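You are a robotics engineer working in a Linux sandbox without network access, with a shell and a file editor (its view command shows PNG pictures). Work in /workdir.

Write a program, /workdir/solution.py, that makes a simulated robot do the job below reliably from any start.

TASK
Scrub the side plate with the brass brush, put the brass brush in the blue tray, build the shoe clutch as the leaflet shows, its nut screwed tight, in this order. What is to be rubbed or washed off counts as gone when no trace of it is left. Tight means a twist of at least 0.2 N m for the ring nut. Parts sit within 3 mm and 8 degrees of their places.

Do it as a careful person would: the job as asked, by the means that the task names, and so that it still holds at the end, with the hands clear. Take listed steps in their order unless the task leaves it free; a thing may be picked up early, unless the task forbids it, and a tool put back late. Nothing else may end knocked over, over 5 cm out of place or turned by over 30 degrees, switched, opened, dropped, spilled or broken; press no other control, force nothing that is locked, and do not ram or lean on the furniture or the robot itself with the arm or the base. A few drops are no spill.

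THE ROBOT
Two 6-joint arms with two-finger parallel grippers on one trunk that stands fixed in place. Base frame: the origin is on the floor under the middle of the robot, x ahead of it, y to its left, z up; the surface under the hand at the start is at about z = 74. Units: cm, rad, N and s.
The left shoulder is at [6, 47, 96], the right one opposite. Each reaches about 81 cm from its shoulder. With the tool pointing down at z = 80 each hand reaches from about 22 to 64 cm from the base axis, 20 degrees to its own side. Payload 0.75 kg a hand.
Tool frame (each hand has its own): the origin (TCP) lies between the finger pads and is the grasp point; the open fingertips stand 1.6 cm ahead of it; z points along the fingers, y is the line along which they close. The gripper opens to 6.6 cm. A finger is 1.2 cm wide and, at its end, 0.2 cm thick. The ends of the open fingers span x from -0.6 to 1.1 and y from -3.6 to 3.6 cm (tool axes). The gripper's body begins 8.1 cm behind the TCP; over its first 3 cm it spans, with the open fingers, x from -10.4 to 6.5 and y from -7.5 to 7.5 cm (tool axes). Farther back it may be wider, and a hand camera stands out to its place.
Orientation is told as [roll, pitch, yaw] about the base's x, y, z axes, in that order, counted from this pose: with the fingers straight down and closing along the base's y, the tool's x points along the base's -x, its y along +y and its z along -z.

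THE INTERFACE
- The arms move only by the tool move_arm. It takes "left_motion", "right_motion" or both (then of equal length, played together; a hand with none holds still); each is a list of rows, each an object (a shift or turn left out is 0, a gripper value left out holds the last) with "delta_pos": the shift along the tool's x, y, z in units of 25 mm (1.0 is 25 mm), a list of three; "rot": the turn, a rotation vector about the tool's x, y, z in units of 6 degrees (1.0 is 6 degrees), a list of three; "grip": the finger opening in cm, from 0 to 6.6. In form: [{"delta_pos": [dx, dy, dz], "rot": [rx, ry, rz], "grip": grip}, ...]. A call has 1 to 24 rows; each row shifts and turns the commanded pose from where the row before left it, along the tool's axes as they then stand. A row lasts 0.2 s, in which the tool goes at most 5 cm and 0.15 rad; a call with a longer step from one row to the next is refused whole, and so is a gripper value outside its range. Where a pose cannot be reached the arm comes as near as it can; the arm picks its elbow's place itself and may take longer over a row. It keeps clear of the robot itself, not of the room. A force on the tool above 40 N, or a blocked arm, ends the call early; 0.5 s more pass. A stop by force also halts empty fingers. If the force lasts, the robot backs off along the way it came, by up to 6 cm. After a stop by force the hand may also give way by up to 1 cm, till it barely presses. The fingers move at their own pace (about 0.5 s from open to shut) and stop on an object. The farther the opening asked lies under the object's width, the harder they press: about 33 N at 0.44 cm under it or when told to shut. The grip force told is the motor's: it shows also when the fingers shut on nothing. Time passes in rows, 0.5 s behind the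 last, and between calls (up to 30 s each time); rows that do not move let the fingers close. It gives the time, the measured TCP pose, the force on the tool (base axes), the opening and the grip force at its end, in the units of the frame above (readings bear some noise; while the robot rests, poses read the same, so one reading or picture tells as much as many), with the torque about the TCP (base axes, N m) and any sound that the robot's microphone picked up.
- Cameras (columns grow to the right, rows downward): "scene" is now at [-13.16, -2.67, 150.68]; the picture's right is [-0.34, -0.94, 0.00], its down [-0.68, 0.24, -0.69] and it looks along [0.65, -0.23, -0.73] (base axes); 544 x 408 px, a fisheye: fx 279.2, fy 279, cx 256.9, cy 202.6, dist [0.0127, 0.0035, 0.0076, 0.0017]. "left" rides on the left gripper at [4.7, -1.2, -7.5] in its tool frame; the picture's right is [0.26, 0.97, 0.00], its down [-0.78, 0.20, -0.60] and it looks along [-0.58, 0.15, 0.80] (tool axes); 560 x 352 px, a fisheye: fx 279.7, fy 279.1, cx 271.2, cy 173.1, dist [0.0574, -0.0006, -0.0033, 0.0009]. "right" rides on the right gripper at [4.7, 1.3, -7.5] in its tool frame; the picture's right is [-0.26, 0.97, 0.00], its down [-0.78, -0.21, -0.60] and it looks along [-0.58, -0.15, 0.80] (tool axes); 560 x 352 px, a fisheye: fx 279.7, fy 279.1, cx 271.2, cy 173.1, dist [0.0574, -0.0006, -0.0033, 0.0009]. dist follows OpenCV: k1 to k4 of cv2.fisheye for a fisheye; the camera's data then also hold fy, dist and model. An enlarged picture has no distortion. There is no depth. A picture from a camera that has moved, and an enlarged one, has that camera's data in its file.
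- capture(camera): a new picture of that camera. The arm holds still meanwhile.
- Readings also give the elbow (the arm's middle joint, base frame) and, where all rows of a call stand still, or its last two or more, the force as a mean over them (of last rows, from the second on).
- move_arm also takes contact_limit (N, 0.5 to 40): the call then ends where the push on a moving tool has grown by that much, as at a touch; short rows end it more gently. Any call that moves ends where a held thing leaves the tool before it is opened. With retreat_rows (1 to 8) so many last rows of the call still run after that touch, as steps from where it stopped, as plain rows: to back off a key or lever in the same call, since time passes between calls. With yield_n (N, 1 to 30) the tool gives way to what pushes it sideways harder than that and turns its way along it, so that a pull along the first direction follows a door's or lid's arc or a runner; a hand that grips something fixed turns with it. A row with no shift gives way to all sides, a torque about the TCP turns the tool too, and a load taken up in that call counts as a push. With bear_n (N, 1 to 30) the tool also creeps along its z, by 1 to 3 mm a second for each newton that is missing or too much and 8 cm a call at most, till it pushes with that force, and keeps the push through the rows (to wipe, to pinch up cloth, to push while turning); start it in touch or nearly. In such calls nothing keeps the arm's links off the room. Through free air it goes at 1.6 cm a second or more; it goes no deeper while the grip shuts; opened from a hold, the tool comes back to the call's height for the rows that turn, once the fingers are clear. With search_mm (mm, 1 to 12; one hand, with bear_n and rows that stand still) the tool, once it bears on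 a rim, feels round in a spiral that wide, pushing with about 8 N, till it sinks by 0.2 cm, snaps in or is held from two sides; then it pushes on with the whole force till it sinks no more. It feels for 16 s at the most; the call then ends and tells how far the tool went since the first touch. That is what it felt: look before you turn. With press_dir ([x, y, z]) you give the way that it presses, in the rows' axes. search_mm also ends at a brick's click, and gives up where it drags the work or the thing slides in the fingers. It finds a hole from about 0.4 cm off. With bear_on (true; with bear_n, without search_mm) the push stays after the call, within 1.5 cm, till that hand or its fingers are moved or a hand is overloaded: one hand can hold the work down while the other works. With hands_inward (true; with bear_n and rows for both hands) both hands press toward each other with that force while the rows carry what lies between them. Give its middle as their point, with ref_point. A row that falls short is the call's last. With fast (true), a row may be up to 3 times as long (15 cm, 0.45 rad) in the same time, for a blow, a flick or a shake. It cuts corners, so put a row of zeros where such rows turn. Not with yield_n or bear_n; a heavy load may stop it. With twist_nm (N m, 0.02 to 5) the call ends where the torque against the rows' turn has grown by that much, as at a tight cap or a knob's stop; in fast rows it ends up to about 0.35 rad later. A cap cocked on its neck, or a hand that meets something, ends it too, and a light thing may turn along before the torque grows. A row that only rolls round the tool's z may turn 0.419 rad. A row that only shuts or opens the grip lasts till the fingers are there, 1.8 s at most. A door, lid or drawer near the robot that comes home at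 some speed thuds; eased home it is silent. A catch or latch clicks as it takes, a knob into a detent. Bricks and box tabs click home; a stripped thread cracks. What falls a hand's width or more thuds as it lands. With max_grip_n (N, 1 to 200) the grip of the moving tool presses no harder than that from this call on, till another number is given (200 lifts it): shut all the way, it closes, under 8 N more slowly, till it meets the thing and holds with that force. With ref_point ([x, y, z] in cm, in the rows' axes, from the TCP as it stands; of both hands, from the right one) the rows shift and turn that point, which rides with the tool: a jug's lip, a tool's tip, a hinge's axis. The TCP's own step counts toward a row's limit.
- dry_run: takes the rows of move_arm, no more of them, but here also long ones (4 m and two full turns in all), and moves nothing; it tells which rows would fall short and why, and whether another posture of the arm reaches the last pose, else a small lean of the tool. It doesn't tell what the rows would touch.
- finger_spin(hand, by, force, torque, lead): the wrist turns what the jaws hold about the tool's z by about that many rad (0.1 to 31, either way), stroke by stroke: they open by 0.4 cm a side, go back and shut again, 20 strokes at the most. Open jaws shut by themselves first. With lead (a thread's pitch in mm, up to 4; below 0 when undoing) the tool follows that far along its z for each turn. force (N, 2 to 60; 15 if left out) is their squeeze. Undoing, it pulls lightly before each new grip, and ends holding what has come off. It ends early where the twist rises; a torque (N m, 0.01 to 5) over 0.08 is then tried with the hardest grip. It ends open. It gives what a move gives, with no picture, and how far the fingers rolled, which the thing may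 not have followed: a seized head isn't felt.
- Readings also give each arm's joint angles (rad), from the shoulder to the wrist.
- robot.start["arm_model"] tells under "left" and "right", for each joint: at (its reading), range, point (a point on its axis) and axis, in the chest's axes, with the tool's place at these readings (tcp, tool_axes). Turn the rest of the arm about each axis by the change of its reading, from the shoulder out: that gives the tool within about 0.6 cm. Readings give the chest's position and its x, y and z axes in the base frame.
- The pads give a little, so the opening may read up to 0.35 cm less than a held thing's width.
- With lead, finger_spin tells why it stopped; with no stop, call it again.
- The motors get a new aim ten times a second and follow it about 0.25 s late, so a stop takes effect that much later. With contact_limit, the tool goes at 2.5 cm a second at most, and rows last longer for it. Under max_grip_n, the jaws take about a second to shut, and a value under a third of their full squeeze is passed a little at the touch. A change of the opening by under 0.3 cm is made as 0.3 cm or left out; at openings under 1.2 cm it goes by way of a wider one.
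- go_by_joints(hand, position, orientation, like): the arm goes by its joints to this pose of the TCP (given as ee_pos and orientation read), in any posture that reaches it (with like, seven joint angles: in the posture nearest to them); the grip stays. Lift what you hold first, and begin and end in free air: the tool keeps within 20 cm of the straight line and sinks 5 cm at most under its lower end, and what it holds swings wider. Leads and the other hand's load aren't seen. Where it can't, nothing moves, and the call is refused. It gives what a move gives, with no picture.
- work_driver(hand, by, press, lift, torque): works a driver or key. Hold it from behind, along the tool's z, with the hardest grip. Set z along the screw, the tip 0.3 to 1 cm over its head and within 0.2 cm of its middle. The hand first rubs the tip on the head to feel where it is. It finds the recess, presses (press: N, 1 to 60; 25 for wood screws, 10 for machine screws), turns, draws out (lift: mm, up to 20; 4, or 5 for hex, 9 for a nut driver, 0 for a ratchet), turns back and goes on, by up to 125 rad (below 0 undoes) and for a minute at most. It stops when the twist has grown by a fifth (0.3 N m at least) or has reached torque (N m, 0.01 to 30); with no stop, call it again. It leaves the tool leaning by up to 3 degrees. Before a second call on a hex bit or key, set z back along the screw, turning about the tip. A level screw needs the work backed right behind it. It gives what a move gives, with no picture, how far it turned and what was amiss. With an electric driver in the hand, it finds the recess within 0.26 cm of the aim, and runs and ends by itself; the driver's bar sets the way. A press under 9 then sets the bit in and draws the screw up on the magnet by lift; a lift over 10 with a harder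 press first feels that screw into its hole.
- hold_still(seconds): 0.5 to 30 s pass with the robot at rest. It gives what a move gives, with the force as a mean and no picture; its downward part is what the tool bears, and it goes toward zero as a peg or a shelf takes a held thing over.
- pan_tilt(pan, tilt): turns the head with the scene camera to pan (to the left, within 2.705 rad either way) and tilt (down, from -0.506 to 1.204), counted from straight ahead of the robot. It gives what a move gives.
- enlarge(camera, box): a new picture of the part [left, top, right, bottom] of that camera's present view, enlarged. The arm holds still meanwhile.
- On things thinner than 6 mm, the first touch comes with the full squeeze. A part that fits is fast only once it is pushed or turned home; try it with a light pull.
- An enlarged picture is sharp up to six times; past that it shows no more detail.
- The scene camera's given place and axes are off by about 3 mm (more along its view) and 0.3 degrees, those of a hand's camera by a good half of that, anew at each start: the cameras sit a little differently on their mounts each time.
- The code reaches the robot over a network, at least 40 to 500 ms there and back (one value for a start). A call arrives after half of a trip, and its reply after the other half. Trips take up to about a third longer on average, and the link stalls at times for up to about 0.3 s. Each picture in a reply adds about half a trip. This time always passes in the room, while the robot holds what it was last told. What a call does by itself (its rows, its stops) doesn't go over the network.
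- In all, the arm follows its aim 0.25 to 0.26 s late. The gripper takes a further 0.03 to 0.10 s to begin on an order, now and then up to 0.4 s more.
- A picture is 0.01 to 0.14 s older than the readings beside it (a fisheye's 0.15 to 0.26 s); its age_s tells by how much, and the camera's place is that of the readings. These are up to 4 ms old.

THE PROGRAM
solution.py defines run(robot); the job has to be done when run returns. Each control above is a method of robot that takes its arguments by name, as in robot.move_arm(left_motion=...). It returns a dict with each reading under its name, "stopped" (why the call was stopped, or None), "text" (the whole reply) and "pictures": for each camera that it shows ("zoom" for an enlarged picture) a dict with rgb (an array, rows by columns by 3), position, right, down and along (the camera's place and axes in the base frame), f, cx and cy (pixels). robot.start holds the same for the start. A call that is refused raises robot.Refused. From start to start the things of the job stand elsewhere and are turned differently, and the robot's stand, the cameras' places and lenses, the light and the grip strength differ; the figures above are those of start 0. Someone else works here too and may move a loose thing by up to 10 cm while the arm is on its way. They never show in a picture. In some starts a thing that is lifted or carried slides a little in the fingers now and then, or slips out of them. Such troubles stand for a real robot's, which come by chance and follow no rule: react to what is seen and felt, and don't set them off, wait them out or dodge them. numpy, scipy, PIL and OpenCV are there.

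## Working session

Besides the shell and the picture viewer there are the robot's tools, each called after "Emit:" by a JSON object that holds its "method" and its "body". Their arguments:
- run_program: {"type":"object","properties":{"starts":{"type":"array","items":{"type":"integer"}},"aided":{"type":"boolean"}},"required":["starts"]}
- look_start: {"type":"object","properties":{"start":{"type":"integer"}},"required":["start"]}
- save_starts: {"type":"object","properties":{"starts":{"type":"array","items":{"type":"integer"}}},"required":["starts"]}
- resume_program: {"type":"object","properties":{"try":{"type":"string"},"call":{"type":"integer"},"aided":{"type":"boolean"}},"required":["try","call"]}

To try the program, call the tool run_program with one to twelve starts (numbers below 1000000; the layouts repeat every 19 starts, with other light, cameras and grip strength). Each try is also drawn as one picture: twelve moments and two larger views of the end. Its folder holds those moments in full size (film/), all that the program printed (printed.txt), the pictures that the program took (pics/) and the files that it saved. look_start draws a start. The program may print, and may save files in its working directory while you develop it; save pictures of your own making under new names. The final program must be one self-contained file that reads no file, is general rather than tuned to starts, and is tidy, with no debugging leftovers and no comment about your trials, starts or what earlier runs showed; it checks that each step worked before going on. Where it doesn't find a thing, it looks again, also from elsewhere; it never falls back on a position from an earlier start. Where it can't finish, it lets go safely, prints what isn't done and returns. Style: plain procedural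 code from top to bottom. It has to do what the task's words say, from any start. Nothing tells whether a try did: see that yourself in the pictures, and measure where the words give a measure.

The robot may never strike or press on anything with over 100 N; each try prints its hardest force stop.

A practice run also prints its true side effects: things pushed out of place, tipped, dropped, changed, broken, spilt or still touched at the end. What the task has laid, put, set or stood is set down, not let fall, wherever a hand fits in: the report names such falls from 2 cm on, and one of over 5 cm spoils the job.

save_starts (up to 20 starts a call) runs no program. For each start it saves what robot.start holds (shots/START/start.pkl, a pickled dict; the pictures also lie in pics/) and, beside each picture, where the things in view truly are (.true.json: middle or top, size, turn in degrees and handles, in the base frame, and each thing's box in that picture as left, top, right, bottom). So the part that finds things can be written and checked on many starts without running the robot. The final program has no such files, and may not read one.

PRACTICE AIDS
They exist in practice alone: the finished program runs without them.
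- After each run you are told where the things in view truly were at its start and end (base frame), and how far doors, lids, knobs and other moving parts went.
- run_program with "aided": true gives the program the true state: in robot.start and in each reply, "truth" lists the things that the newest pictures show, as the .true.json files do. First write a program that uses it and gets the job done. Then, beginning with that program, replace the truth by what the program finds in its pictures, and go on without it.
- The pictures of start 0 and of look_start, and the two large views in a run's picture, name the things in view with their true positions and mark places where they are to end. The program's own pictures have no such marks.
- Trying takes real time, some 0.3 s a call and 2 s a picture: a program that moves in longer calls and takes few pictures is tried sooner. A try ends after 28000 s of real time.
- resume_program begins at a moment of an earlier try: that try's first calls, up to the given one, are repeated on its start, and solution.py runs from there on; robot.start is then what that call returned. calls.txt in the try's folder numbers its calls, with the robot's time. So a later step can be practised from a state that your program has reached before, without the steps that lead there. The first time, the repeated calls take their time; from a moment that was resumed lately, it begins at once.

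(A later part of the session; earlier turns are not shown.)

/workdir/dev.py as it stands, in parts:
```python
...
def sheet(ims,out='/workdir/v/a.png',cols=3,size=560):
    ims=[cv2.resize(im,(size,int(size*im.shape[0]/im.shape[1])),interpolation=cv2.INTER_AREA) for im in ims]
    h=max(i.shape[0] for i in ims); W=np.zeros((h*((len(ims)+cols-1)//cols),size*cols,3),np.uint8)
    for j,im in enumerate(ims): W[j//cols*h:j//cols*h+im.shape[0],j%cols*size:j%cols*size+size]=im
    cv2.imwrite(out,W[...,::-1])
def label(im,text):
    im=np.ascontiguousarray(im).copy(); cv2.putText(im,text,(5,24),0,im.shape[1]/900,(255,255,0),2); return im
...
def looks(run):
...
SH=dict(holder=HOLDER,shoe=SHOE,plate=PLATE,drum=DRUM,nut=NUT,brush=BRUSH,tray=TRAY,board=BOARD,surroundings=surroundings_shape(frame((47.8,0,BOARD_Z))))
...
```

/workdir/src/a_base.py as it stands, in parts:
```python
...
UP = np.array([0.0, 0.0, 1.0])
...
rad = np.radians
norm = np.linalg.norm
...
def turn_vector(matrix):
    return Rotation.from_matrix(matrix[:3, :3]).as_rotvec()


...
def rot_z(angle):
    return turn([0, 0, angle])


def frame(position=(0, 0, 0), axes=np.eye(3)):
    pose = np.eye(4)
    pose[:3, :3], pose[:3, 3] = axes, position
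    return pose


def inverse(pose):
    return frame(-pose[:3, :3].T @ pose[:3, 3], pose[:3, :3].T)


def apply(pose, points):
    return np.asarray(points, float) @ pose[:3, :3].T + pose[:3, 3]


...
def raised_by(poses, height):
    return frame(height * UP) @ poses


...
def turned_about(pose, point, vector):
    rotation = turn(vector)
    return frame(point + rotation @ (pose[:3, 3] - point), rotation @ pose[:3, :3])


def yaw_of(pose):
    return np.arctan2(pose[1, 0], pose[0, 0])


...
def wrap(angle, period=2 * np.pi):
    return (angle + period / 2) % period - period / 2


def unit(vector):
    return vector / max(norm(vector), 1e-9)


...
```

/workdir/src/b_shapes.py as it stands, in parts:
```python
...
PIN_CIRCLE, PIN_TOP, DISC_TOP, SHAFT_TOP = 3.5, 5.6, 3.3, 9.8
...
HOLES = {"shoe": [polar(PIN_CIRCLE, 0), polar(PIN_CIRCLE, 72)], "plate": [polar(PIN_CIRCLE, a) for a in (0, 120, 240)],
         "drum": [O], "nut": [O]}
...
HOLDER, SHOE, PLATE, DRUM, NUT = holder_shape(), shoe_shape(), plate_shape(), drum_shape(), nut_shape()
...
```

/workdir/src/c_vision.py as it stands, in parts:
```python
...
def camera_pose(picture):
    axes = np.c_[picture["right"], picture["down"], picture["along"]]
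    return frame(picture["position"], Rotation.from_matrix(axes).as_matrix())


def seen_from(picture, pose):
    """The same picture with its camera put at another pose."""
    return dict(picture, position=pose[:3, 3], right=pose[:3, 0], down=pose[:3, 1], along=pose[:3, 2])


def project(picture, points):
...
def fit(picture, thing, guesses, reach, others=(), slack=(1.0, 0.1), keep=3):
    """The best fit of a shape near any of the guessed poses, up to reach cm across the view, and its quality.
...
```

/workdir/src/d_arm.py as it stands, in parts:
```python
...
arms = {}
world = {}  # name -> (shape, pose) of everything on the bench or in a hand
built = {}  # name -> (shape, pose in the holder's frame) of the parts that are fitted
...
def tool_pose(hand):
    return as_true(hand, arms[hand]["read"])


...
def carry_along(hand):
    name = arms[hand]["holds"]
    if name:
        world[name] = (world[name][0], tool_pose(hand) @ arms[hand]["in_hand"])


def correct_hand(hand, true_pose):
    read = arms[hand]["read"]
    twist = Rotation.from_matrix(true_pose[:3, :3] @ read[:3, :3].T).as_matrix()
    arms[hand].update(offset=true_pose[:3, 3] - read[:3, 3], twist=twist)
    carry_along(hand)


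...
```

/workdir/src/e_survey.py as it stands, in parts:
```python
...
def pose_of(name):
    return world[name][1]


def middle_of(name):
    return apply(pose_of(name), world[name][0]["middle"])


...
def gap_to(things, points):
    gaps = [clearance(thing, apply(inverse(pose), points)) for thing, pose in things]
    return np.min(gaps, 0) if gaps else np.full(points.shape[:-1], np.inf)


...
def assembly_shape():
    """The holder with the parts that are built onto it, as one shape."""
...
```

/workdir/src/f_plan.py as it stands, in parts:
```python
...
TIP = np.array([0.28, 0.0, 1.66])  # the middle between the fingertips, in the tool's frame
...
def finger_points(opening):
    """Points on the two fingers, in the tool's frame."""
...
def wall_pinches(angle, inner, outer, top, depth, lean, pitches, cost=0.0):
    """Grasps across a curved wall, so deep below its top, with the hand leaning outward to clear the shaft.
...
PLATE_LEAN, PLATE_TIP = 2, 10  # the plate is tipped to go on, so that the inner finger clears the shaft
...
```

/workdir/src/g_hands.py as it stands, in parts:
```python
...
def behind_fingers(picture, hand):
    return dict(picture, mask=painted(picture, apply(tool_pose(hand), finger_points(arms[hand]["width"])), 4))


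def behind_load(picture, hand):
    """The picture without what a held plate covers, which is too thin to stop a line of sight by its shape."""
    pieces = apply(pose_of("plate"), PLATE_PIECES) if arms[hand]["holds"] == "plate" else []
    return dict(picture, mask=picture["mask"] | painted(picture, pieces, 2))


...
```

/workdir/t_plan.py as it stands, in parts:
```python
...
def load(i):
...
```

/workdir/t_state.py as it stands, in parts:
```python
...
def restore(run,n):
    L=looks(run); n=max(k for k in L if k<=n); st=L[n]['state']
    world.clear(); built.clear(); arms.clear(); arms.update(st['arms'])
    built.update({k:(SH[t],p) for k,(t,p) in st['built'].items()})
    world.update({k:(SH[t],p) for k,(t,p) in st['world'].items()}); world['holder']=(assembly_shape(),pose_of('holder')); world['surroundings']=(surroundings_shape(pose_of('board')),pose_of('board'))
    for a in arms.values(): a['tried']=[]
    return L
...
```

```bash
cd /workdir; cat > t_p2.py <<'E'
from t_state import *
def crop(run,n,hand,w=2.2):
    L=restore(run,n); r=L[n]; p=r['pic']; best={}
    for nm,po,q in r['fits']:
        if q>=best.get(nm,(0,0))[1]: best[nm]=(po,q)
    pl=best['plate'][0] if norm(best['plate'][0][:3,3])>30 else None
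    return r,p,best
ims=[]
for run,n in eval(sys.argv[1]):
    L=restore(run,n); r=L[n]; p=r['pic']; hand=r['camera']
    c=project(p,apply(tool_pose(hand),TIP+[-.6,0,0])).astype(int); h=130
    im=np.pad(p['rgb'],((h,h),(h,h),(0,0)))[c[1]:c[1]+2*h,c[0]:c[0]+2*h]
    im=(255*(im/255.)**.6).astype(np.uint8)
    ims.append(label(cv2.resize(im,(520,520),interpolation=cv2.INTER_CUBIC),f"{run[-2:]} {n}"))
    T=inverse(pose_of('holder'))@tool_pose(hand); f=apply(T,finger_points(arms[hand]['width'])); 
    sh=[(t,s) for t,s in built.values()]
    print(run,n,'gap to shoes',[round(gap_to(sh,x).min(),2) for x in f],'to holder',[round(gap_to([(HOLDER,np.eye(4))],x).min(),2) for x in f],'tip z',f[...,2].min(1),'r',[round(norm(x[x[:,2].argmin(),:2]),2) for x in f],'az',[round(np.degrees(np.arctan2(*x[x[:,2].argmin(),1::-1]))%120) for x in f])
sheet(ims,cols=3,size=520)
E
python3 t_p2.py "[('016_start57',n) for n in (296,298,300,324,326,333)]"
```

```text
016_start57 296 gap to shoes [np.float64(0.81), np.float64(0.13)] to holder [np.float64(0.33), np.float64(1.22)] tip z [5.61 4.87] r [np.float64(1.77), np.float64(4.82)] az [81, 88]
016_start57 298 gap to shoes [np.float64(0.72), np.float64(0.01)] to holder [np.float64(0.27), np.float64(1.29)] tip z [5.47 4.75] r [np.float64(1.72), np.float64(4.79)] az [86, 90]
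016_start57 300 gap to shoes [np.float64(0.69), np.float64(0.23)] to holder [np.float64(0.25), np.float64(1.21)] tip z [5.38 4.63] r [np.float64(1.75), np.float64(4.81)] az [101, 95]
016_start57 324 gap to shoes [np.float64(0.68), np.float64(0.07)] to holder [np.float64(0.34), np.float64(1.36)] tip z [5.4  4.66] r [np.float64(1.76), np.float64(4.83)] az [88, 91]
016_start57 326 gap to shoes [np.float64(0.62), np.float64(0.05)] to holder [np.float64(0.35), np.float64(1.08)] tip z [5.14 4.38] r [np.float64(1.82), np.float64(4.89)] az [88, 91]
016_start57 333 gap to shoes [np.float64(0.65), np.float64(0.09)] to holder [np.float64(0.3), np.float64(1.18)] tip z [5.21 4.48] r [np.float64(1.8), np.float64(4.87)] az [89, 91]
```

View /workdir/v/a.png

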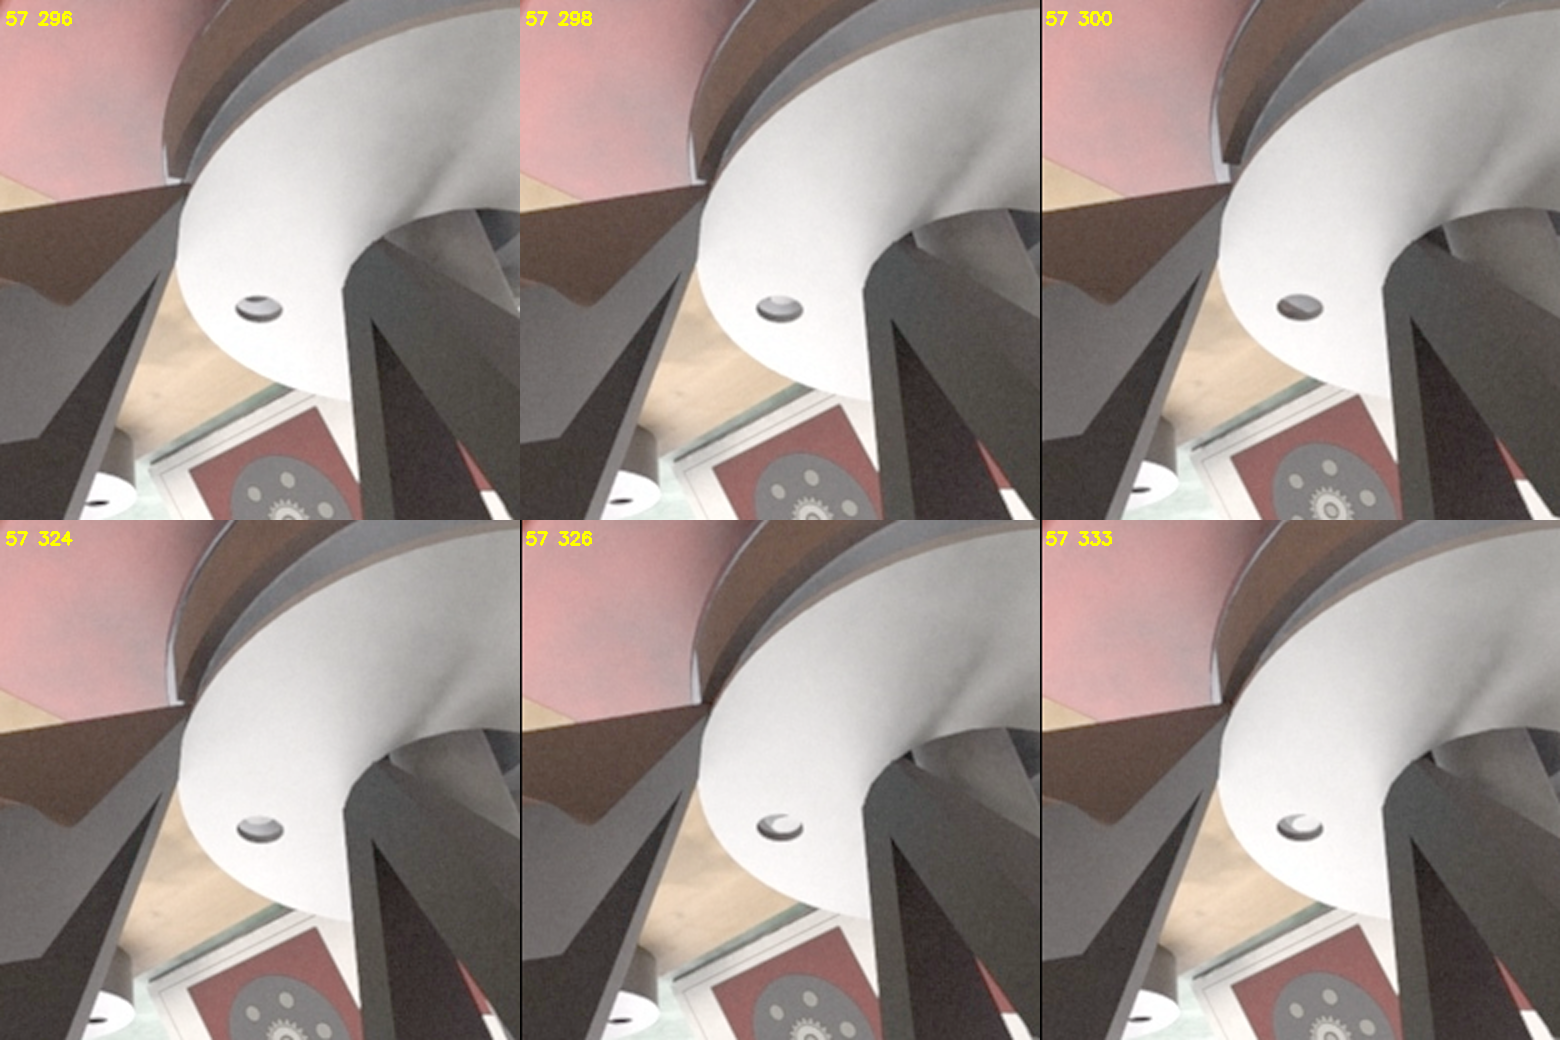

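```bash
cd /workdir; cat > t_p3.py <<'E'
from dev import *
shoes=[(SHOE,frame(DISC_TOP*UP,rot_z(rad(a)))) for a in (0,120,240)]
dense=lambda w: np.array([[(x,s*(w/2+y),TIP[2]-b) for b in np.arange(0,6.7,.15) for x in np.linspace(-0.205-0.36*b,0.757+0.21*b,12) for y in (0.02+0.096*b,min(0.29+0.42*b,2.8))] for s in (1,-1)])
for depth in (0.62,0.8):
  for pitch in (24,28,37):
    for sg in (1,-1):
        row=[]
        for a in range(92,140,4):
            g=[x for x in wall_pinches(a,1.87,4.8,.2,depth,PLATE_LEAN,[sg*pitch]) if x[0][2,0]<0][0]
            seat=frame(); out=unit(apply(g[0],TIP)*[1,1,0]); pin=max(HOLES['plate'],key=lambda h:h@out)
            goal=turned_about(seat,pin,rad(PLATE_TIP)*np.cross(UP,out)); goal=raised_by(goal,PIN_TOP-.5)
            P=apply(goal@g[0],dense(g[1]-.15).reshape(-1,3))
            row.append(f"{a}:{gap_to(shoes,P).min():.2f}/{gap_to([(HOLDER,np.eye(4))],P).min():.2f}")
        print(depth,sg*pitch,' '.join(row))
E
python3 t_p3.py
```

```text
0.62 24 92:-0.08/0.16 96:0.08/0.16 100:0.06/0.16 104:0.01/0.17 108:-0.01/0.17 112:-0.01/0.17 116:-0.01/0.17 120:-0.01/0.17 124:-0.06/0.17 128:-0.14/0.17 132:-0.14/0.16 136:-0.14/0.16
0.62 -24 92:-0.11/0.15 96:0.00/0.16 100:0.08/0.16 104:-0.01/0.16 108:-0.01/0.16 112:-0.01/0.17 116:-0.01/0.17 120:-0.01/0.17 124:-0.08/0.17 128:-0.14/0.17 132:-0.14/0.17 136:-0.14/0.17
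0.62 28 92:-0.05/0.15 96:0.10/0.15 100:0.10/0.15 104:0.05/0.15 108:0.03/0.16 112:0.03/0.16 116:0.03/0.16 120:0.03/0.16 124:-0.03/0.16 128:-0.16/0.15 132:-0.17/0.15 136:-0.18/0.15
0.62 -28 92:-0.11/0.15 96:0.02/0.15 100:0.12/0.15 104:0.03/0.15 108:0.03/0.15 112:0.03/0.15 116:0.03/0.16 120:0.03/0.16 124:-0.05/0.16 128:-0.18/0.16 132:-0.18/0.16 136:-0.18/0.15
0.62 37 92:-0.05/0.18 96:0.12/0.20 100:0.09/0.20 104:0.04/0.21 108:0.02/0.21 112:0.02/0.21 116:0.02/0.21 120:0.02/0.21 124:-0.05/0.20 128:-0.16/0.20 132:-0.17/0.20 136:-0.19/0.18
0.62 -37 92:-0.09/0.18 96:0.07/0.18 100:0.13/0.18 104:0.03/0.18 108:0.02/0.20 112:0.02/0.20 116:0.02/0.20 120:0.02/0.21 124:-0.05/0.21 128:-0.16/0.21 132:-0.17/0.21 136:-0.17/0.21
0.8 24 92:-0.10/0.04 96:0.07/0.04 100:0.05/0.04 104:0.00/0.04 108:-0.01/0.04 112:-0.01/0.04 116:-0.01/0.04 120:-0.06/0.04 124:-0.18/0.04 128:-0.19/0.04 132:-0.20/0.04 136:-0.20/0.04
0.8 -24 92:-0.19/0.04 96:-0.06/0.04 100:0.07/0.04 104:-0.02/0.04 108:-0.02/0.04 112:-0.02/0.04 116:-0.01/0.04 120:-0.01/0.04 124:-0.10/0.04 128:-0.18/0.04 132:-0.18/0.04 136:-0.18/0.04
0.8 28 92:-0.10/0.07 96:0.08/0.07 100:0.04/0.07 104:0.00/0.08 108:-0.02/0.08 112:-0.02/0.08 116:-0.02/0.08 120:-0.09/0.08 124:-0.17/0.08 128:-0.18/0.07 132:-0.19/0.07 136:-0.19/0.07
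0.8 -28 92:-0.19/0.05 96:-0.09/0.07 100:0.10/0.07 104:-0.03/0.07 108:-0.02/0.07 112:-0.02/0.07 116:-0.02/0.08 120:-0.02/0.08 124:-0.07/0.08 128:-0.17/0.08 132:-0.18/0.08 136:-0.18/0.08
0.8 37 92:-0.08/0.10 96:0.05/0.10 100:0.03/0.10 104:-0.03/0.10 108:-0.04/0.10 112:-0.04/0.10 116:-0.04/0.10 120:-0.04/0.10 124:-0.17/0.10 128:-0.17/0.10 132:-0.17/0.10 136:-0.18/0.10
0.8 -37 92:-0.18/0.09 96:-0.10/0.10 100:0.11/0.10 104:0.01/0.10 108:-0.04/0.10 112:-0.04/0.10 116:-0.04/0.10 120:-0.04/0.10 124:-0.08/0.10 128:-0.18/0.10 132:-0.18/0.10 136:-0.18/0.10
```

```bash
cd /workdir; cat > t_p4.py <<'E'
from t_state import *
import re
def seqs(run):
    out=[];kind=None;cur=None
    for l in open(f'runs/{run}/log.txt'):
        n=int(l[1:].split()[0]) if l[0]=='[' else 0
        m=re.search(r"\] (fit_shoe|fit_plate|fit_nut|fit_drum)( shoe \d)?$",l.strip())
        if m: kind=m[1]
        if kind=='fit_plate' and re.search(r"\] approach_holder \w+$",l.strip()): cur=n
        if cur and ('let_go' in l or 'FAILED' in l): out.append((cur,n)); cur=None
    return out
def setst(st):
    world.clear(); built.clear(); arms.clear(); arms.update({h:dict(a) for h,a in st['arms'].items()})
    built.update({k:(SH[t],p) for k,(t,p) in st['built'].items()})
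    world.update({k:(SH[t],p) for k,(t,p) in st['world'].items()}); world['holder']=(assembly_shape(),pose_of('holder'))
res={}
for run in sys.argv[2:]:
    L=looks(run)
    for a,b in seqs(run):
        ns=[n for n in L if a<n<=b]
        if len(ns)<5: continue
        for sl in (0.1,0.004,0.002,0.001):
            keep=None; rows=[]
            for n in ns[1:]:
                setst(L[n]['state']); h=L[n]['camera']; arm=arms[h]
                if keep: arm.update(keep)
                else: first=arm['twist']
                nxt=[m for m in L if m>n][0]
                pl=[(q,p) for nm,p,q in L[n]['fits'] if nm=='plate']
                pic=seen_from(L[n]['pic'],tool_pose(h)@arm['mount']); pic=behind_fingers({k:v for k,v in pic.items() if k!='mask'},h)
                arm['in_hand']=inverse(tool_pose(h))@camera_pose(pic)@inverse(camera_pose(L[n]['pic']))@max(pl,key=lambda x:x[0])[1]; carry_along(h)
                seen,q=fit(behind_load(pic,h),world['holder'][0],[pose_of('holder')],0.8 if n==ns[1] else .4,[world['plate']],(1.0,sl))
                correct_hand(h,pose_of('holder')@inverse(seen)@tool_pose(h)); keep=dict(offset=arm['offset'],twist=arm['twist'])
                tp=[t for t in L[n]['truth'] if t['name'].startswith('side plate') and 'centre' in t]; th=[t for t in L[n]['truth'] if t['name'].startswith('drive') and 'centre' in t]
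                d=(middle_of('plate')-pose_of('holder')[:3,3])[:2]-(np.array(tp[0]['centre'])-th[0]['centre'])[:2] if tp and th else [np.nan]*2
                dy=wrap(np.degrees(yaw_of(pose_of('plate'))-yaw_of(pose_of('holder')))-(tp[0]['yaw']-th[0]['yaw'])+30,60)-0 if tp and th else np.nan
                rows.append(np.r_[arm['offset'],np.degrees(turn_vector(arm['twist']@first.T)),q,d,wrap(dy,30)])
            res.setdefault(sl,[]).append((run,np.array(rows)))
pickle.dump(res,open(sys.argv[1],'wb'))
E
(timeout 560 python3 t_p4.py /tmp/p1.pkl 016_start{57,60,63,64,65,66} 014_start{38,39} & timeout 560 python3 t_p4.py /tmp/p2.pkl 016_start{67,69,70,72,74} 014_start{40,41,43,49,52,53,56}; wait); python3 - <<'E'
import pickle,numpy as np
np.set_printoptions(precision=3,suppress=True,linewidth=200)
a,b=[pickle.load(open(f'/tmp/p{k}.pkl','rb')) for k in (1,2)]
for sl in a:
    v=[r for _,r in a[sl]+b[sl]]
    A=np.vstack([r[2:] for r in v])
    print(sl,len(A),'step',np.sqrt(np.mean(np.vstack([np.diff(r[2:,:6],axis=0) for r in v])**2,0)),'twist',np.sqrt(np.mean(A[:,3:6]**2,0)),'q',A[:,6].mean().round(3),'vs truth',np.nanmean(A[:,7:],0),np.nanstd(A[:,7:],0),np.nanmax(np.abs(A[:,7:]-np.nanmean(A[:,7:],0)),0))
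E
```

```text
0.1 164 step [0.055 0.039 0.076 0.24  0.503 0.535] twist [0.411 0.754 0.819] q 0.613 vs truth [ 0.035 -0.028  0.863] [0.065 0.236 2.68 ] [ 0.199  1.754 12.811]
0.004 164 step [0.035 0.04  0.073 0.031 0.039 0.021] twist [0.15  0.16  0.173] q 0.583 vs truth [ 0.031 -0.027  1.009] [0.056 0.24  2.566] [ 0.164  1.779 12.628]
0.002 164 step [0.036 0.04  0.076 0.008 0.01  0.006] twist [0.045 0.042 0.047] q 0.572 vs truth [ 0.027 -0.027  1.03 ] [0.056 0.242 2.639] [ 0.175  1.794 12.951]
0.001 164 step [0.038 0.039 0.077 0.002 0.002 0.001] twist [0.01  0.011 0.012] q 0.569 vs truth [ 0.027 -0.026  1.04 ] [0.055 0.243 2.654] [ 0.177  1.799 13.005]
```

```bash
cd /workdir && ls && wc -l src/*.py && cat build.py && cat log_tail.py
```

```text
build.py
dev.py
e1.py
e2.py
e3.py
e4.py
ed.py
exp1.py
exp2.py
exp3.py
exp4.py
exp5.py
exp6.py
explore1.py
explore2.py
explore3.py
explore4.py
fake.py
g
g_brush.py
g_finger.py
g_holder.py
g_rest.py
geo.py
lg.sh
lib0.py
log_tail.py
mkstate.py
mont.py
pics
runs
shots
show.py
sol_014.py
sol_016.py
solution.py
src
src_bak3
src_bak4
src_bak5
src_bak6
src_bak7
src_bak8
src_bak9
start0
state.py
t.py
t2.py
t_b9.py
t_bchain.py
t_drum.py
t_first.py
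t_l9.py
t_n1.py
t_n2.py
t_n3.py
t_n4.py
t_n5.py
t_n6.py
t_n7.py
t_n8.py
t_nut.py
t_p1.py
t_p2.py
t_p3.py
t_p4.py
t_plan.py
t_r1.py
t_resurvey.py
t_s2.py
t_s3.py
t_sect.py
t_see.py
t_state.py
t_survey.py
t_tray.py
t_trunk.py
t_tw.py
v
which.py
   105 src/a_base.py
   170 src/b_shapes.py
   210 src/c_vision.py
   254 src/d_arm.py
   353 src/e_survey.py
   346 src/f_plan.py
   320 src/g_hands.py
   115 src/h_scrub.py
   282 src/i_build.py
    55 src/y_main.py
  2210 total
import glob,sys
src=''.join(open(f).read() for f in sorted(glob.glob('/workdir/src/[a-y]_*.py')))
for f in sys.argv[1:]: src+='\n'+open(f).read()
open('/workdir/solution.py','w').write(src.rstrip()+'\n')
print(len(src.split('\n')),'lines')
# ---- development only
import pickle, time as _time, os as _os
_LOG = open("log.txt", "w"); _N = [0, 0.0]; _T = []
np.set_printoptions(precision=2, suppress=True, linewidth=200)
def say(*a):
    print(f"[{_N[0]} {_N[1]:.0f}]", *a, file=_LOG, flush=True)
class Spy:
    def __init__(s, r): s.r = r; s.start = r.start; s.Refused = r.Refused; s.last = r.start
    def __getattr__(s, n):
        def call(**k):
            rep = getattr(s.r, n)(**k); _N[0] += 1; _N[1] = rep.get("t", _N[1])
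            if "left_ee_pos" in rep: s.last = rep
            if n in ("enlarge", "capture"): _T[:] = rep.get("truth") or []
            odd = [l for l in rep["text"].split("\n") if not l.startswith(("left_", "right_", "t:", "chest", "head pan", "truth", "stops so far", "stopped in row")) and "joints allow" not in l and n not in ("enlarge", "capture")]
            if rep.get("stopped") or odd: say("  !", n, rep.get("stopped"), " | ".join(odd)[:400])
            return rep
        return call
def _state(): return dict(arms={h: {k: v for k, v in a.items() if k != "lens"} for h, a in arms.items()}, world={n: (t["name"], p) for n, (t, p) in world.items()}, built={n: (t["name"], p) for n, (t, p) in built.items()})
_zoom = zoom
def zoom(robot, camera, lens, point, radius):
    p = _zoom(robot, camera, lens, point, radius); p["n"] = _N[0]
    q = {k: v for k, v in p.items() if k != "rgb"}; q["jpg"] = cv2.imencode(".jpg", p["rgb"], [1, 97])[1]
    with open("looks.pkl", "ab") as f: pickle.dump(dict(n=_N[0], camera=camera, pic=q, state=_state(), truth=list(_T)), f)
    return p
_fit = fit
def fit(picture, thing, guesses, reach, *a, **k):
    pose, q = _fit(picture, thing, guesses, reach, *a, **k)
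    g = min(guesses, key=lambda g: norm(g - pose))
    if "mask" in picture: say("    fit", thing["name"], f"q{q:.2f}", "d", apply(pose, thing["middle"]) - apply(g, thing["middle"]), "r", np.degrees(turn_vector(pose @ inverse(g))).round(1), len(guesses))
    with open("looks.pkl", "ab") as f: pickle.dump(dict(fit=picture.get("n"), name=thing["name"], pose=inverse(camera_pose(picture)) @ pose, q=q), f)
    return pose, q
_follow = follow
def follow(robot, hand, path, opening=None, **o):
    a = arms[hand]; w0 = a["way"].copy(); s = tool_pose(hand); ok = _follow(robot, hand, path, opening, **o); T = tool_pose(hand)
    dq = (joints_for(hand, a["read"]) - joints_for(hand, as_read(hand, path[-1]))) * 1000
    say("  move", hand[0], len(path), "to", path[-1][:3, 3], "by", path[-1][:3, 3] - s[:3, 3], "err", T[:3, 3] - path[-1][:3, 3], "dq", " ".join(f"{d:.0f}{'*' if x != y else ''}" for d, x, y in zip(dq, w0, a["way"])), "F", np.round(robot.last[hand + "_contact_force"]), f"w{a['width']:.2f} e{joints_for(hand, a['read'])[2]:.2f} s{strain(hand, T):.0f} tz{robot.last[hand + '_torque'][2]:.2f} g{robot.last[hand + '_grip_force']:.1f}", "" if ok else "STOP")
    return ok
def _traced(name, show=None):
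    f = globals()[name]
    def g(*a, **k):
        say(name, *[x for x in a if isinstance(x, (str, float, int))]); t = _time.process_time()
        try: r = f(*a, **k)
        except Failed as e: say(name, "FAILED", e); raise
        if show: say("   ->", name, show(a, r), f"cpu{_time.process_time() - t:.1f}")
        return r
    globals()[name] = g
def _pit(T): return f"p{np.degrees(np.arccos(-T[2, 2])):.0f}{'f' if T[2, 0] > .1 else ''}"
_traced("plan_move", lambda a, r: "none" if not r[1] else f"{r[1]} merit {r[0]:.2f} {_pit(pose_of(a[0]) @ r[2]['pose'])}>{_pit(r[3] @ r[2]['pose'])} to {r[3][:3, 3]} yaw {np.degrees(yaw_of(r[3])):.0f} goal {r[4]}")
_traced("survey", lambda a, r: {n: (middle_of(n).round(1).tolist(), round(np.degrees(lean_of(pose_of(n))))) for n in world if n not in ("surroundings",)})
_traced("take", lambda a, r: f"w {arms[a[1]]['width']} of {a[3]['width']} in hand d {apply(arms[a[1]]['in_hand'] @ a[3]['pose'], TIP) - TIP} r {np.degrees(turn_vector(arms[a[1]]['in_hand'] @ a[3]['pose'])).round(1)}")
_traced("best_stroke", lambda a, r: f"{r[0]} {_pit(r[1])} {np.degrees(r[2])}")
_traced("fit_above", lambda a, r: r and round(r[0], 2))
_traced("turn_nut_down", lambda a, r: r)
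_traced("drag_nearer")
_traced("plan_hand_over", lambda a, r: f"merit {r[0]:.2f} " + (f"{r[1][0]} at {r[1][2][:3, 3]} goal {r[2] is not None}" if r[1] else ""))
_traced("rusty_sectors", lambda a, r: r.astype(int))
_traced("scrub_sector", lambda a, r: r)
for _n in ("put_down", "let_go", "check_seat", "slip_over", "sink", "approach_holder", "hand_over", "set_aside", "free_hand", "look_from_hand", "find_on_holder", "fit_shoe", "fit_plate", "fit_drum", "fit_nut"): _traced(_n)
_correct = correct_hand
def correct_hand(hand, T):
    _correct(hand, T); a = arms[hand]; say("    hand", hand[0], "off", a["offset"], "twist", np.degrees(turn_vector(a["twist"])).round(1), "band", (a["band"] * 1000).round())
_misfit = misfit
def misfit(name, goal):
    r = _misfit(name, goal); holes = HOLES[world[name][0]["name"]]
    say("    misfit", f"z{goal[2, 3] - BOARD_Z:.2f}", *(apply(pose_of(name), holes) - apply(goal, holes)), "r", np.degrees(turn_vector(pose_of(name) @ inverse(goal))).round(1))
    return r
def truth(*names): return [(t["name"][:12], t.get("centre"), t.get("yaw"), t.get("tilt")) for t in _T if any(n in t["name"] for n in names) and "centre" in t and "board" not in t["name"]]
_look_at = look_at
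def look_at(robot, hand, fixture, reach=0.4):
    r = _look_at(robot, hand, fixture, reach)
    if "drum" in built and "nut" in world and fixture == "holder": say("    NUT", f"z{pose_of('nut')[2, 3] - BOARD_Z:.2f}", truth("nut", "drive"))
    return r
def _step(f):
    def g(robot):
        say("=====", f.__name__)
        try: f(robot); say("OK", f.__name__)
        except Exception as e: say("FAILED STEP", f.__name__, repr(e)); raise
    return g
STEPS = tuple((t, _step(f), d) for t, f, d in STEPS)
_run = run
def after(robot): pass
def before(robot): pass
def run(robot):
    robot = Spy(robot); before(robot); _run(robot); say("END", steps_left()); after(robot)
```

```bash
cd /workdir && cat src/a_base.py src/b_shapes.py
```

```text
"""Scrub the side plate, put the brush in its tray and build the shoe clutch.

Parts are found by fitting the edges of their shapes to enlarged pictures. The hand cameras also
tell where the soft arms truly are, so every grasp and every fit is steered by sight.
Lengths are in cm; poses are 4 x 4 matrices in the base frame unless their name says otherwise.
"""
import contextlib
import itertools

import cv2
import numpy as np
from scipy.spatial.transform import Rotation

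TABLE_Z = 74.0
BOARD_Z = TABLE_Z + 1.2
HANDS = ("left", "right")
UP = np.array([0.0, 0.0, 1.0])
TOOL_DOWN = np.diag([-1.0, 1.0, -1.0])
rad = np.radians
norm = np.linalg.norm


class Failed(Exception):
    """A step did not work; the message tells what was seen or felt."""


# ---------------------------------------------------------------- geometry

def turn(vector):
    return cv2.Rodrigues(np.asarray(vector, float))[0]


def turn_vector(matrix):
    return Rotation.from_matrix(matrix[:3, :3]).as_rotvec()


def rot_x(angle):
    return turn([angle, 0, 0])


def rot_y(angle):
    return turn([0, angle, 0])


def rot_z(angle):
    return turn([0, 0, angle])


def frame(position=(0, 0, 0), axes=np.eye(3)):
    pose = np.eye(4)
    pose[:3, :3], pose[:3, 3] = axes, position
    return pose


def inverse(pose):
    return frame(-pose[:3, :3].T @ pose[:3, 3], pose[:3, :3].T)


def apply(pose, points):
    return np.asarray(points, float) @ pose[:3, :3].T + pose[:3, 3]


def shifted(pose, shift):
    return frame(pose[:3, 3] + shift, pose[:3, :3])


def raised_by(poses, height):
    return frame(height * UP) @ poses


def backed_off(tools, distance):
    return tools @ frame(-distance * UP)


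def turned_about(pose, point, vector):
    rotation = turn(vector)
    return frame(point + rotation @ (pose[:3, 3] - point), rotation @ pose[:3, :3])


def yaw_of(pose):
    return np.arctan2(pose[1, 0], pose[0, 0])


def lean_of(pose):
    return np.arccos(np.clip(pose[2, 2], -1, 1))


def wrap(angle, period=2 * np.pi):
    return (angle + period / 2) % period - period / 2


def unit(vector):
    return vector / max(norm(vector), 1e-9)


def polar(radius, degrees, z=0.0):
    return np.array([radius * np.cos(rad(degrees)), radius * np.sin(rad(degrees)), z])


def turn_between(a, b):
    """The shortest rotation vector that takes the unit vector a to b."""
    axis = np.cross(a, b)
    return unit(axis) * np.arctan2(norm(axis), a @ b)


# ---------------------------------------------------------------- the shapes of the things
# An edge is a table of points with their tangents. A solid is an upright ring sector
# (x, y, inner radius, outer radius, first angle, last angle, bottom, top) or a box (low, high).

def arc(centre, radius, first=0, last=360, step=0.2):
    count = max(10, int(radius * rad(last - first) / step))
    a = rad(first + (last - first) * (np.arange(count) + 0.5) / count)
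    ring = np.c_[np.cos(a), np.sin(a), 0 * a]
    return np.c_[np.asarray(centre) + radius * ring, np.cross(UP, ring)]


def line(start, end, step=0.2):
    start, end = np.asarray(start, float), np.asarray(end, float)
    count = max(2, int(norm(end - start) / step))
    along = (np.arange(count)[:, None] + 0.5) / count
    return np.c_[start + along * (end - start), np.tile(unit(end - start), (count, 1))]


def rectangle(x0, x1, y0, y1, z, step=0.4):
    corners = [(x0, y0, z), (x1, y0, z), (x1, y1, z), (x0, y1, z)]
    return np.vstack([line(corners[i - 1], corners[i], step) for i in range(4)])


def rod(centre, radius, bottom, top):
    return (centre[0], centre[1], 0.0, radius, -180, 180, bottom, top)


def shape(name, edges, middle, radius, rings=(), boxes=(), rods=(), period=None):
    """rods are solids whose outlines count as edges; period is the turn that looks the same."""
    rings, skin = list(rings) + list(rods), [np.zeros((0, 6))]
    for x, y, inner, outer, first, last, bottom, top in rings:
        skin += [arc((x, y, z), r, first, last, 0.8) for r in (inner, outer) if r
                 for z in np.linspace(bottom, top, 2 + (top - bottom > 1))]
    skin = [np.vstack(skin)[:, :3]] + [list(itertools.product(*zip(*box))) for box in boxes]
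    return dict(name=name, edges=np.vstack(edges), middle=np.array(middle, float), radius=radius, rings=rings,
                boxes=list(boxes), rods=list(rods), period=period, skin=np.vstack(skin))


PIN_CIRCLE, PIN_TOP, DISC_TOP, SHAFT_TOP = 3.5, 5.6, 3.3, 9.8
SHOE_HEIGHT, NUT_HEIGHT, DRUM_HEIGHT = 1.5, 1.2, 4.8
O = np.zeros(3)


def holder_shape():
    edges = [rectangle(-6.94, 6.94, -6.94, 6.94, 1.34, 0.7), arc(DISC_TOP * UP, 4.89, step=0.3),
             arc(3.0 * UP, 4.89, step=0.6), arc(3.4 * UP, 1.29), arc(8.04 * UP, 0.84),
             arc(SHAFT_TOP * UP, 0.5)]
    rods = [rod(O, 0.843, 3.4, 8.0), rod(O, 0.585, 8.2, 9.7)]
    for place in (0, 120, 240):
        for angle, radius, top, tip, bevel in ((0, 0.393, PIN_TOP, 0.267, 0.2), (72, 0.288, 4.6, 0.192, 0.15)):
            foot = polar(PIN_CIRCLE, place + angle)
            edges += [arc(foot + top * UP, tip), arc(foot + DISC_TOP * UP, radius)]
            rods.append(rod(foot, radius, DISC_TOP, top - bevel))
    return shape("holder", edges, (0, 0, 4), 8.0, [rod(O, 4.89, 3.0, DISC_TOP), rod(O, 1.8, 1.4, 3.0)],
                 [((-6.94, -6.94, -1), (6.94, 6.94, 1.34))], rods)


def shoe_shape():
    top, inner, outer = SHOE_HEIGHT, 2.443, 4.602
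    edges = [arc(1.4 * UP, 4.895, 8, 88), arc(0.1 * UP, 4.895, 8, 88, 0.4), arc(O, outer, -15, 8, 0.4)]
    for z in (0, top):
        edges += [arc(z * UP, inner, -15, 90, 0.15), arc(polar(PIN_CIRCLE, 0, z), 0.424, step=0.13),
                  arc(polar(PIN_CIRCLE, 72, z), 0.345, step=0.13)]
        edges += [line(polar(inner, a, z), polar(outer, a, z), 0.15) for a in (-15.08, 90)]
    edges += [arc(top * UP, outer, -15, 90)]
    edges += [line(polar(r, a), polar(r, a, top), 0.15) for r in (inner, outer) for a in (-15.08, 90)]
    return shape("shoe", edges, polar(3.3, 38, top / 2), 3.8,
                 [(0, 0, inner, outer, -15.08, 90, 0, top), (0, 0, 4.5, 4.895, 8, 88, 0.1, 1.4)])


def plate_shape():
    edges = [arc(0.2 * UP, 4.8, step=0.25), arc(O, 4.8, step=0.5), arc(0.2 * UP, 1.87, step=0.15), arc(O, 1.87, step=0.3)]
    edges += [arc(polar(PIN_CIRCLE, a, 0.2), 0.43, step=0.1) for a in (0, 120, 240)]
    rings = [(0, 0, inner, outer, -180, 180, 0, 0.2) for inner, outer in ((1.87, 3.8), (3.2, 4.8))]
    return shape("plate", edges, (0, 0, 0.1), 5.0, rings, period=rad(120))


def drum_shape():
    edges = [arc(2.69 * UP, 5.4, step=0.3), arc(O, 5.4, step=0.3), arc(DRUM_HEIGHT * UP, 0.864, step=0.1)]
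    return shape("drum", edges, (0, 0, 2.8), 6.0, rods=[rod(O, 5.4, 0, 2.69), rod(O, 2.0, 2.69, DRUM_HEIGHT)], period=0)


def nut_shape():
    edges = [arc(z * UP, r, step=0.1) for z in (0, NUT_HEIGHT) for r in (1.405, 0.631)]
    return shape("nut", edges, (0, 0, NUT_HEIGHT / 2), 1.9, rods=[rod(O, 1.405, 0, NUT_HEIGHT)], period=0)


def brush_shape():
    """Its hulls are the corners of its orange pieces."""
    outline = [(-8.5, 0.31), (-7, 0.68), (-4, 0.8), (-0.5, 0.6), (1.5, 0.49), (4.2, 0.62), (8.5, 0.64)]
    edges, boxes = [], [((-7.3, -0.71, 2.0), (-0.68, 0.71, 3.02)), ((4.6, -0.5, 0), (8.1, 0.5, 1.33))]
    hulls = [list(itertools.product((-7.35, -0.62), (-0.72, 0.72), (2.0, 3.04)))]
    for (x0, w0), (x1, w1) in zip(outline, outline[1:]):
        boxes.append(((x0, -min(w0, w1), 1.33), (x1, min(w0, w1), 2.03)))
        hulls.append([(x, side * w, z) for x, w in ((x0, w0), (x1, w1)) for side in (-1, 1) for z in (1.33, 2.03)])
        for side, z in itertools.product((-1, 1), (1.33,) if -8 < x0 < -1 else (1.33, 2.03)):
            edges.append(line((x0, side * w0, z), (x1, side * w1, z), 0.2))
    for x, width, bottom, top in ((-8.5, 0.31, 1.33, 2.03), (8.5, 0.64, 1.33, 2.03), (-7.35, 0.71, 2.2, 2.9), (-0.63, 0.71, 2.2, 2.9)):
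        edges += [line((x, side * width, bottom), (x, side * width, top), 0.12) for side in (-1, 1)]
        edges += [line((x, -width, z), (x, width, z), 0.12) for z in ((bottom, top) if top < 2.5 else (3.04,))]
    edges += [line((-7.1, y, 3.02), (-0.9, y, 3.02), 0.3) for y in (-0.71, 0.71)]
    return dict(shape("brush", edges, (0, 0, 1.9), 9.0, boxes=boxes), hulls=np.array(hulls))


def tray_shape():
    edges = [rectangle(-10.2, 10.2, -3.35, 3.35, z) for z in (0.1, 1.75)] + [rectangle(-9.95, 9.95, -3.1, 3.1, 0.45)]
    boxes = [((-10.2, -3.35, 0), (10.2, 3.35, 0.4))]
    boxes += [((x, -3.35, 0), (x + 0.25, 3.35, 1.75)) for x in (-10.2, 9.95)]
    boxes += [((-10.2, y, 0), (10.2, y + 0.25, 1.75)) for y in (-3.35, 3.1)]
    hulls = np.array([list(itertools.product((-10.2, 10.2), (-3.35, 3.35), (0, 1.75)))])
    return dict(shape("tray", edges, (0, 0, 0.9), 11.0, boxes=boxes, period=np.pi), hulls=hulls)


def board_shape():
    """The board with its brush rest and the plate's posts, on the table."""
    posts = [rod(PLATE_STAND + polar(PIN_CIRCLE, a), 0.7, -1, PLATE_STAND[2]) for a in (-90, 30, 150)]
    boxes = [((-16, -26, -9), (16, 26, 0)), ((-22.5, -70, -9), (60, 70, -1.2)), ((-12.2, 2.5, 0), (-8.8, 4.5, 1.33))]
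    return shape("board", [rectangle(-16, 16, -26, 26, 0, 1.0)], O, 99.0, posts, boxes)


def surroundings_shape(board):
    """Where the leaflet stands behind the board, the basket to its left and the robot's trunk before it."""
    boxes = [((19.5, -70, -2), (60, 70, 27)), ((3, 27.5, -2), (60, 70, 12)), ((-60, -70, -2), (17 - board[0, 3], 70, 87 - BOARD_Z))]
    return shape("surroundings", [line(O, UP)], O, 99.0, boxes=boxes)


def finger_shape(opening):
    """The outlines of the finger ends as the hand camera sees them, in the tool's frame."""
    edges = []
    for side in (-1, 1):
        ends = [(-0.205, 0.02, 1.66), (0.757, 0.02, 1.66), (-1.5, 0.37, -2), (0.757, 0.29, 1.66), (1.51, 1.82, -2)]
        a, b, c, d, e = (np.array(ends) + [0, opening / 2, 0]) * [1, side, 1]
        edges += [line(a, b, 0.06)[1:-1], line(a, c, 0.15)[1:], line(d, e, 0.15)[1:]]
    return shape("fingers", edges, UP, 5.0)


def hand_shape(opening):
    """A gripper as an obstacle, in its tool's frame."""
    half = opening / 2
    spans = [(-0.7, 1.1, half + 0.9, 0, 1.66), (-1.8, 1.7, half + 2.1, -3, 0), (-3, 2.5, half + 2.9, -6.3, -3),
             (-3.2, 3, 6.3, -8.1, -6.3), (-3, 3, 7.5, -11, -8.1), (-10.4, 6.5, 2.6, -13, -6.9), (-3.5, 3.5, 4, -22, -11)]
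    return shape("hand", [line(O, UP)], -8 * UP, 16.0, boxes=[((x0, -y, z0), (x1, y, z1)) for x0, x1, y, z0, z1 in spans])


HOLES = {"shoe": [polar(PIN_CIRCLE, 0), polar(PIN_CIRCLE, 72)], "plate": [polar(PIN_CIRCLE, a) for a in (0, 120, 240)],
         "drum": [O], "nut": [O]}
PLATE_STAND = np.array([-9.8, 14.6, 1.4])
HOLDER, SHOE, PLATE, DRUM, NUT = holder_shape(), shoe_shape(), plate_shape(), drum_shape(), nut_shape()
BRUSH, TRAY, BOARD = brush_shape(), tray_shape(), board_shape()
PLATE_PIECES = np.array([[polar(r, a + b, 0.2) for r in (1.87, 4.8) for b in (0, 15)] for a in range(0, 360, 15)])


def clearance(thing, points):
    """The distance of points (in the thing's own frame) from its surface; below zero inside."""
    x, y, z = points[..., 0], points[..., 1], points[..., 2]
    nearest = np.full(x.shape, np.inf)
    for cx, cy, inner, outer, first, last, bottom, top in thing["rings"]:
        r = np.hypot(x - cx, y - cy)
        gap = np.maximum(r - outer, np.maximum(bottom - z, z - top))
        if inner:
            gap = np.maximum(gap, inner - r)
        if last - first < 360:
            beyond = np.abs(wrap(np.arctan2(y - cy, x - cx) - rad(first + last) / 2)) - rad(last - first) / 2
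            gap = np.maximum(gap, r * np.sin(np.minimum(beyond, np.pi / 2)))
        nearest = np.minimum(nearest, gap)
    for low, high in thing["boxes"]:
        nearest = np.minimum(nearest, np.maximum(low - points, points - high).max(-1))
    return nearest
```

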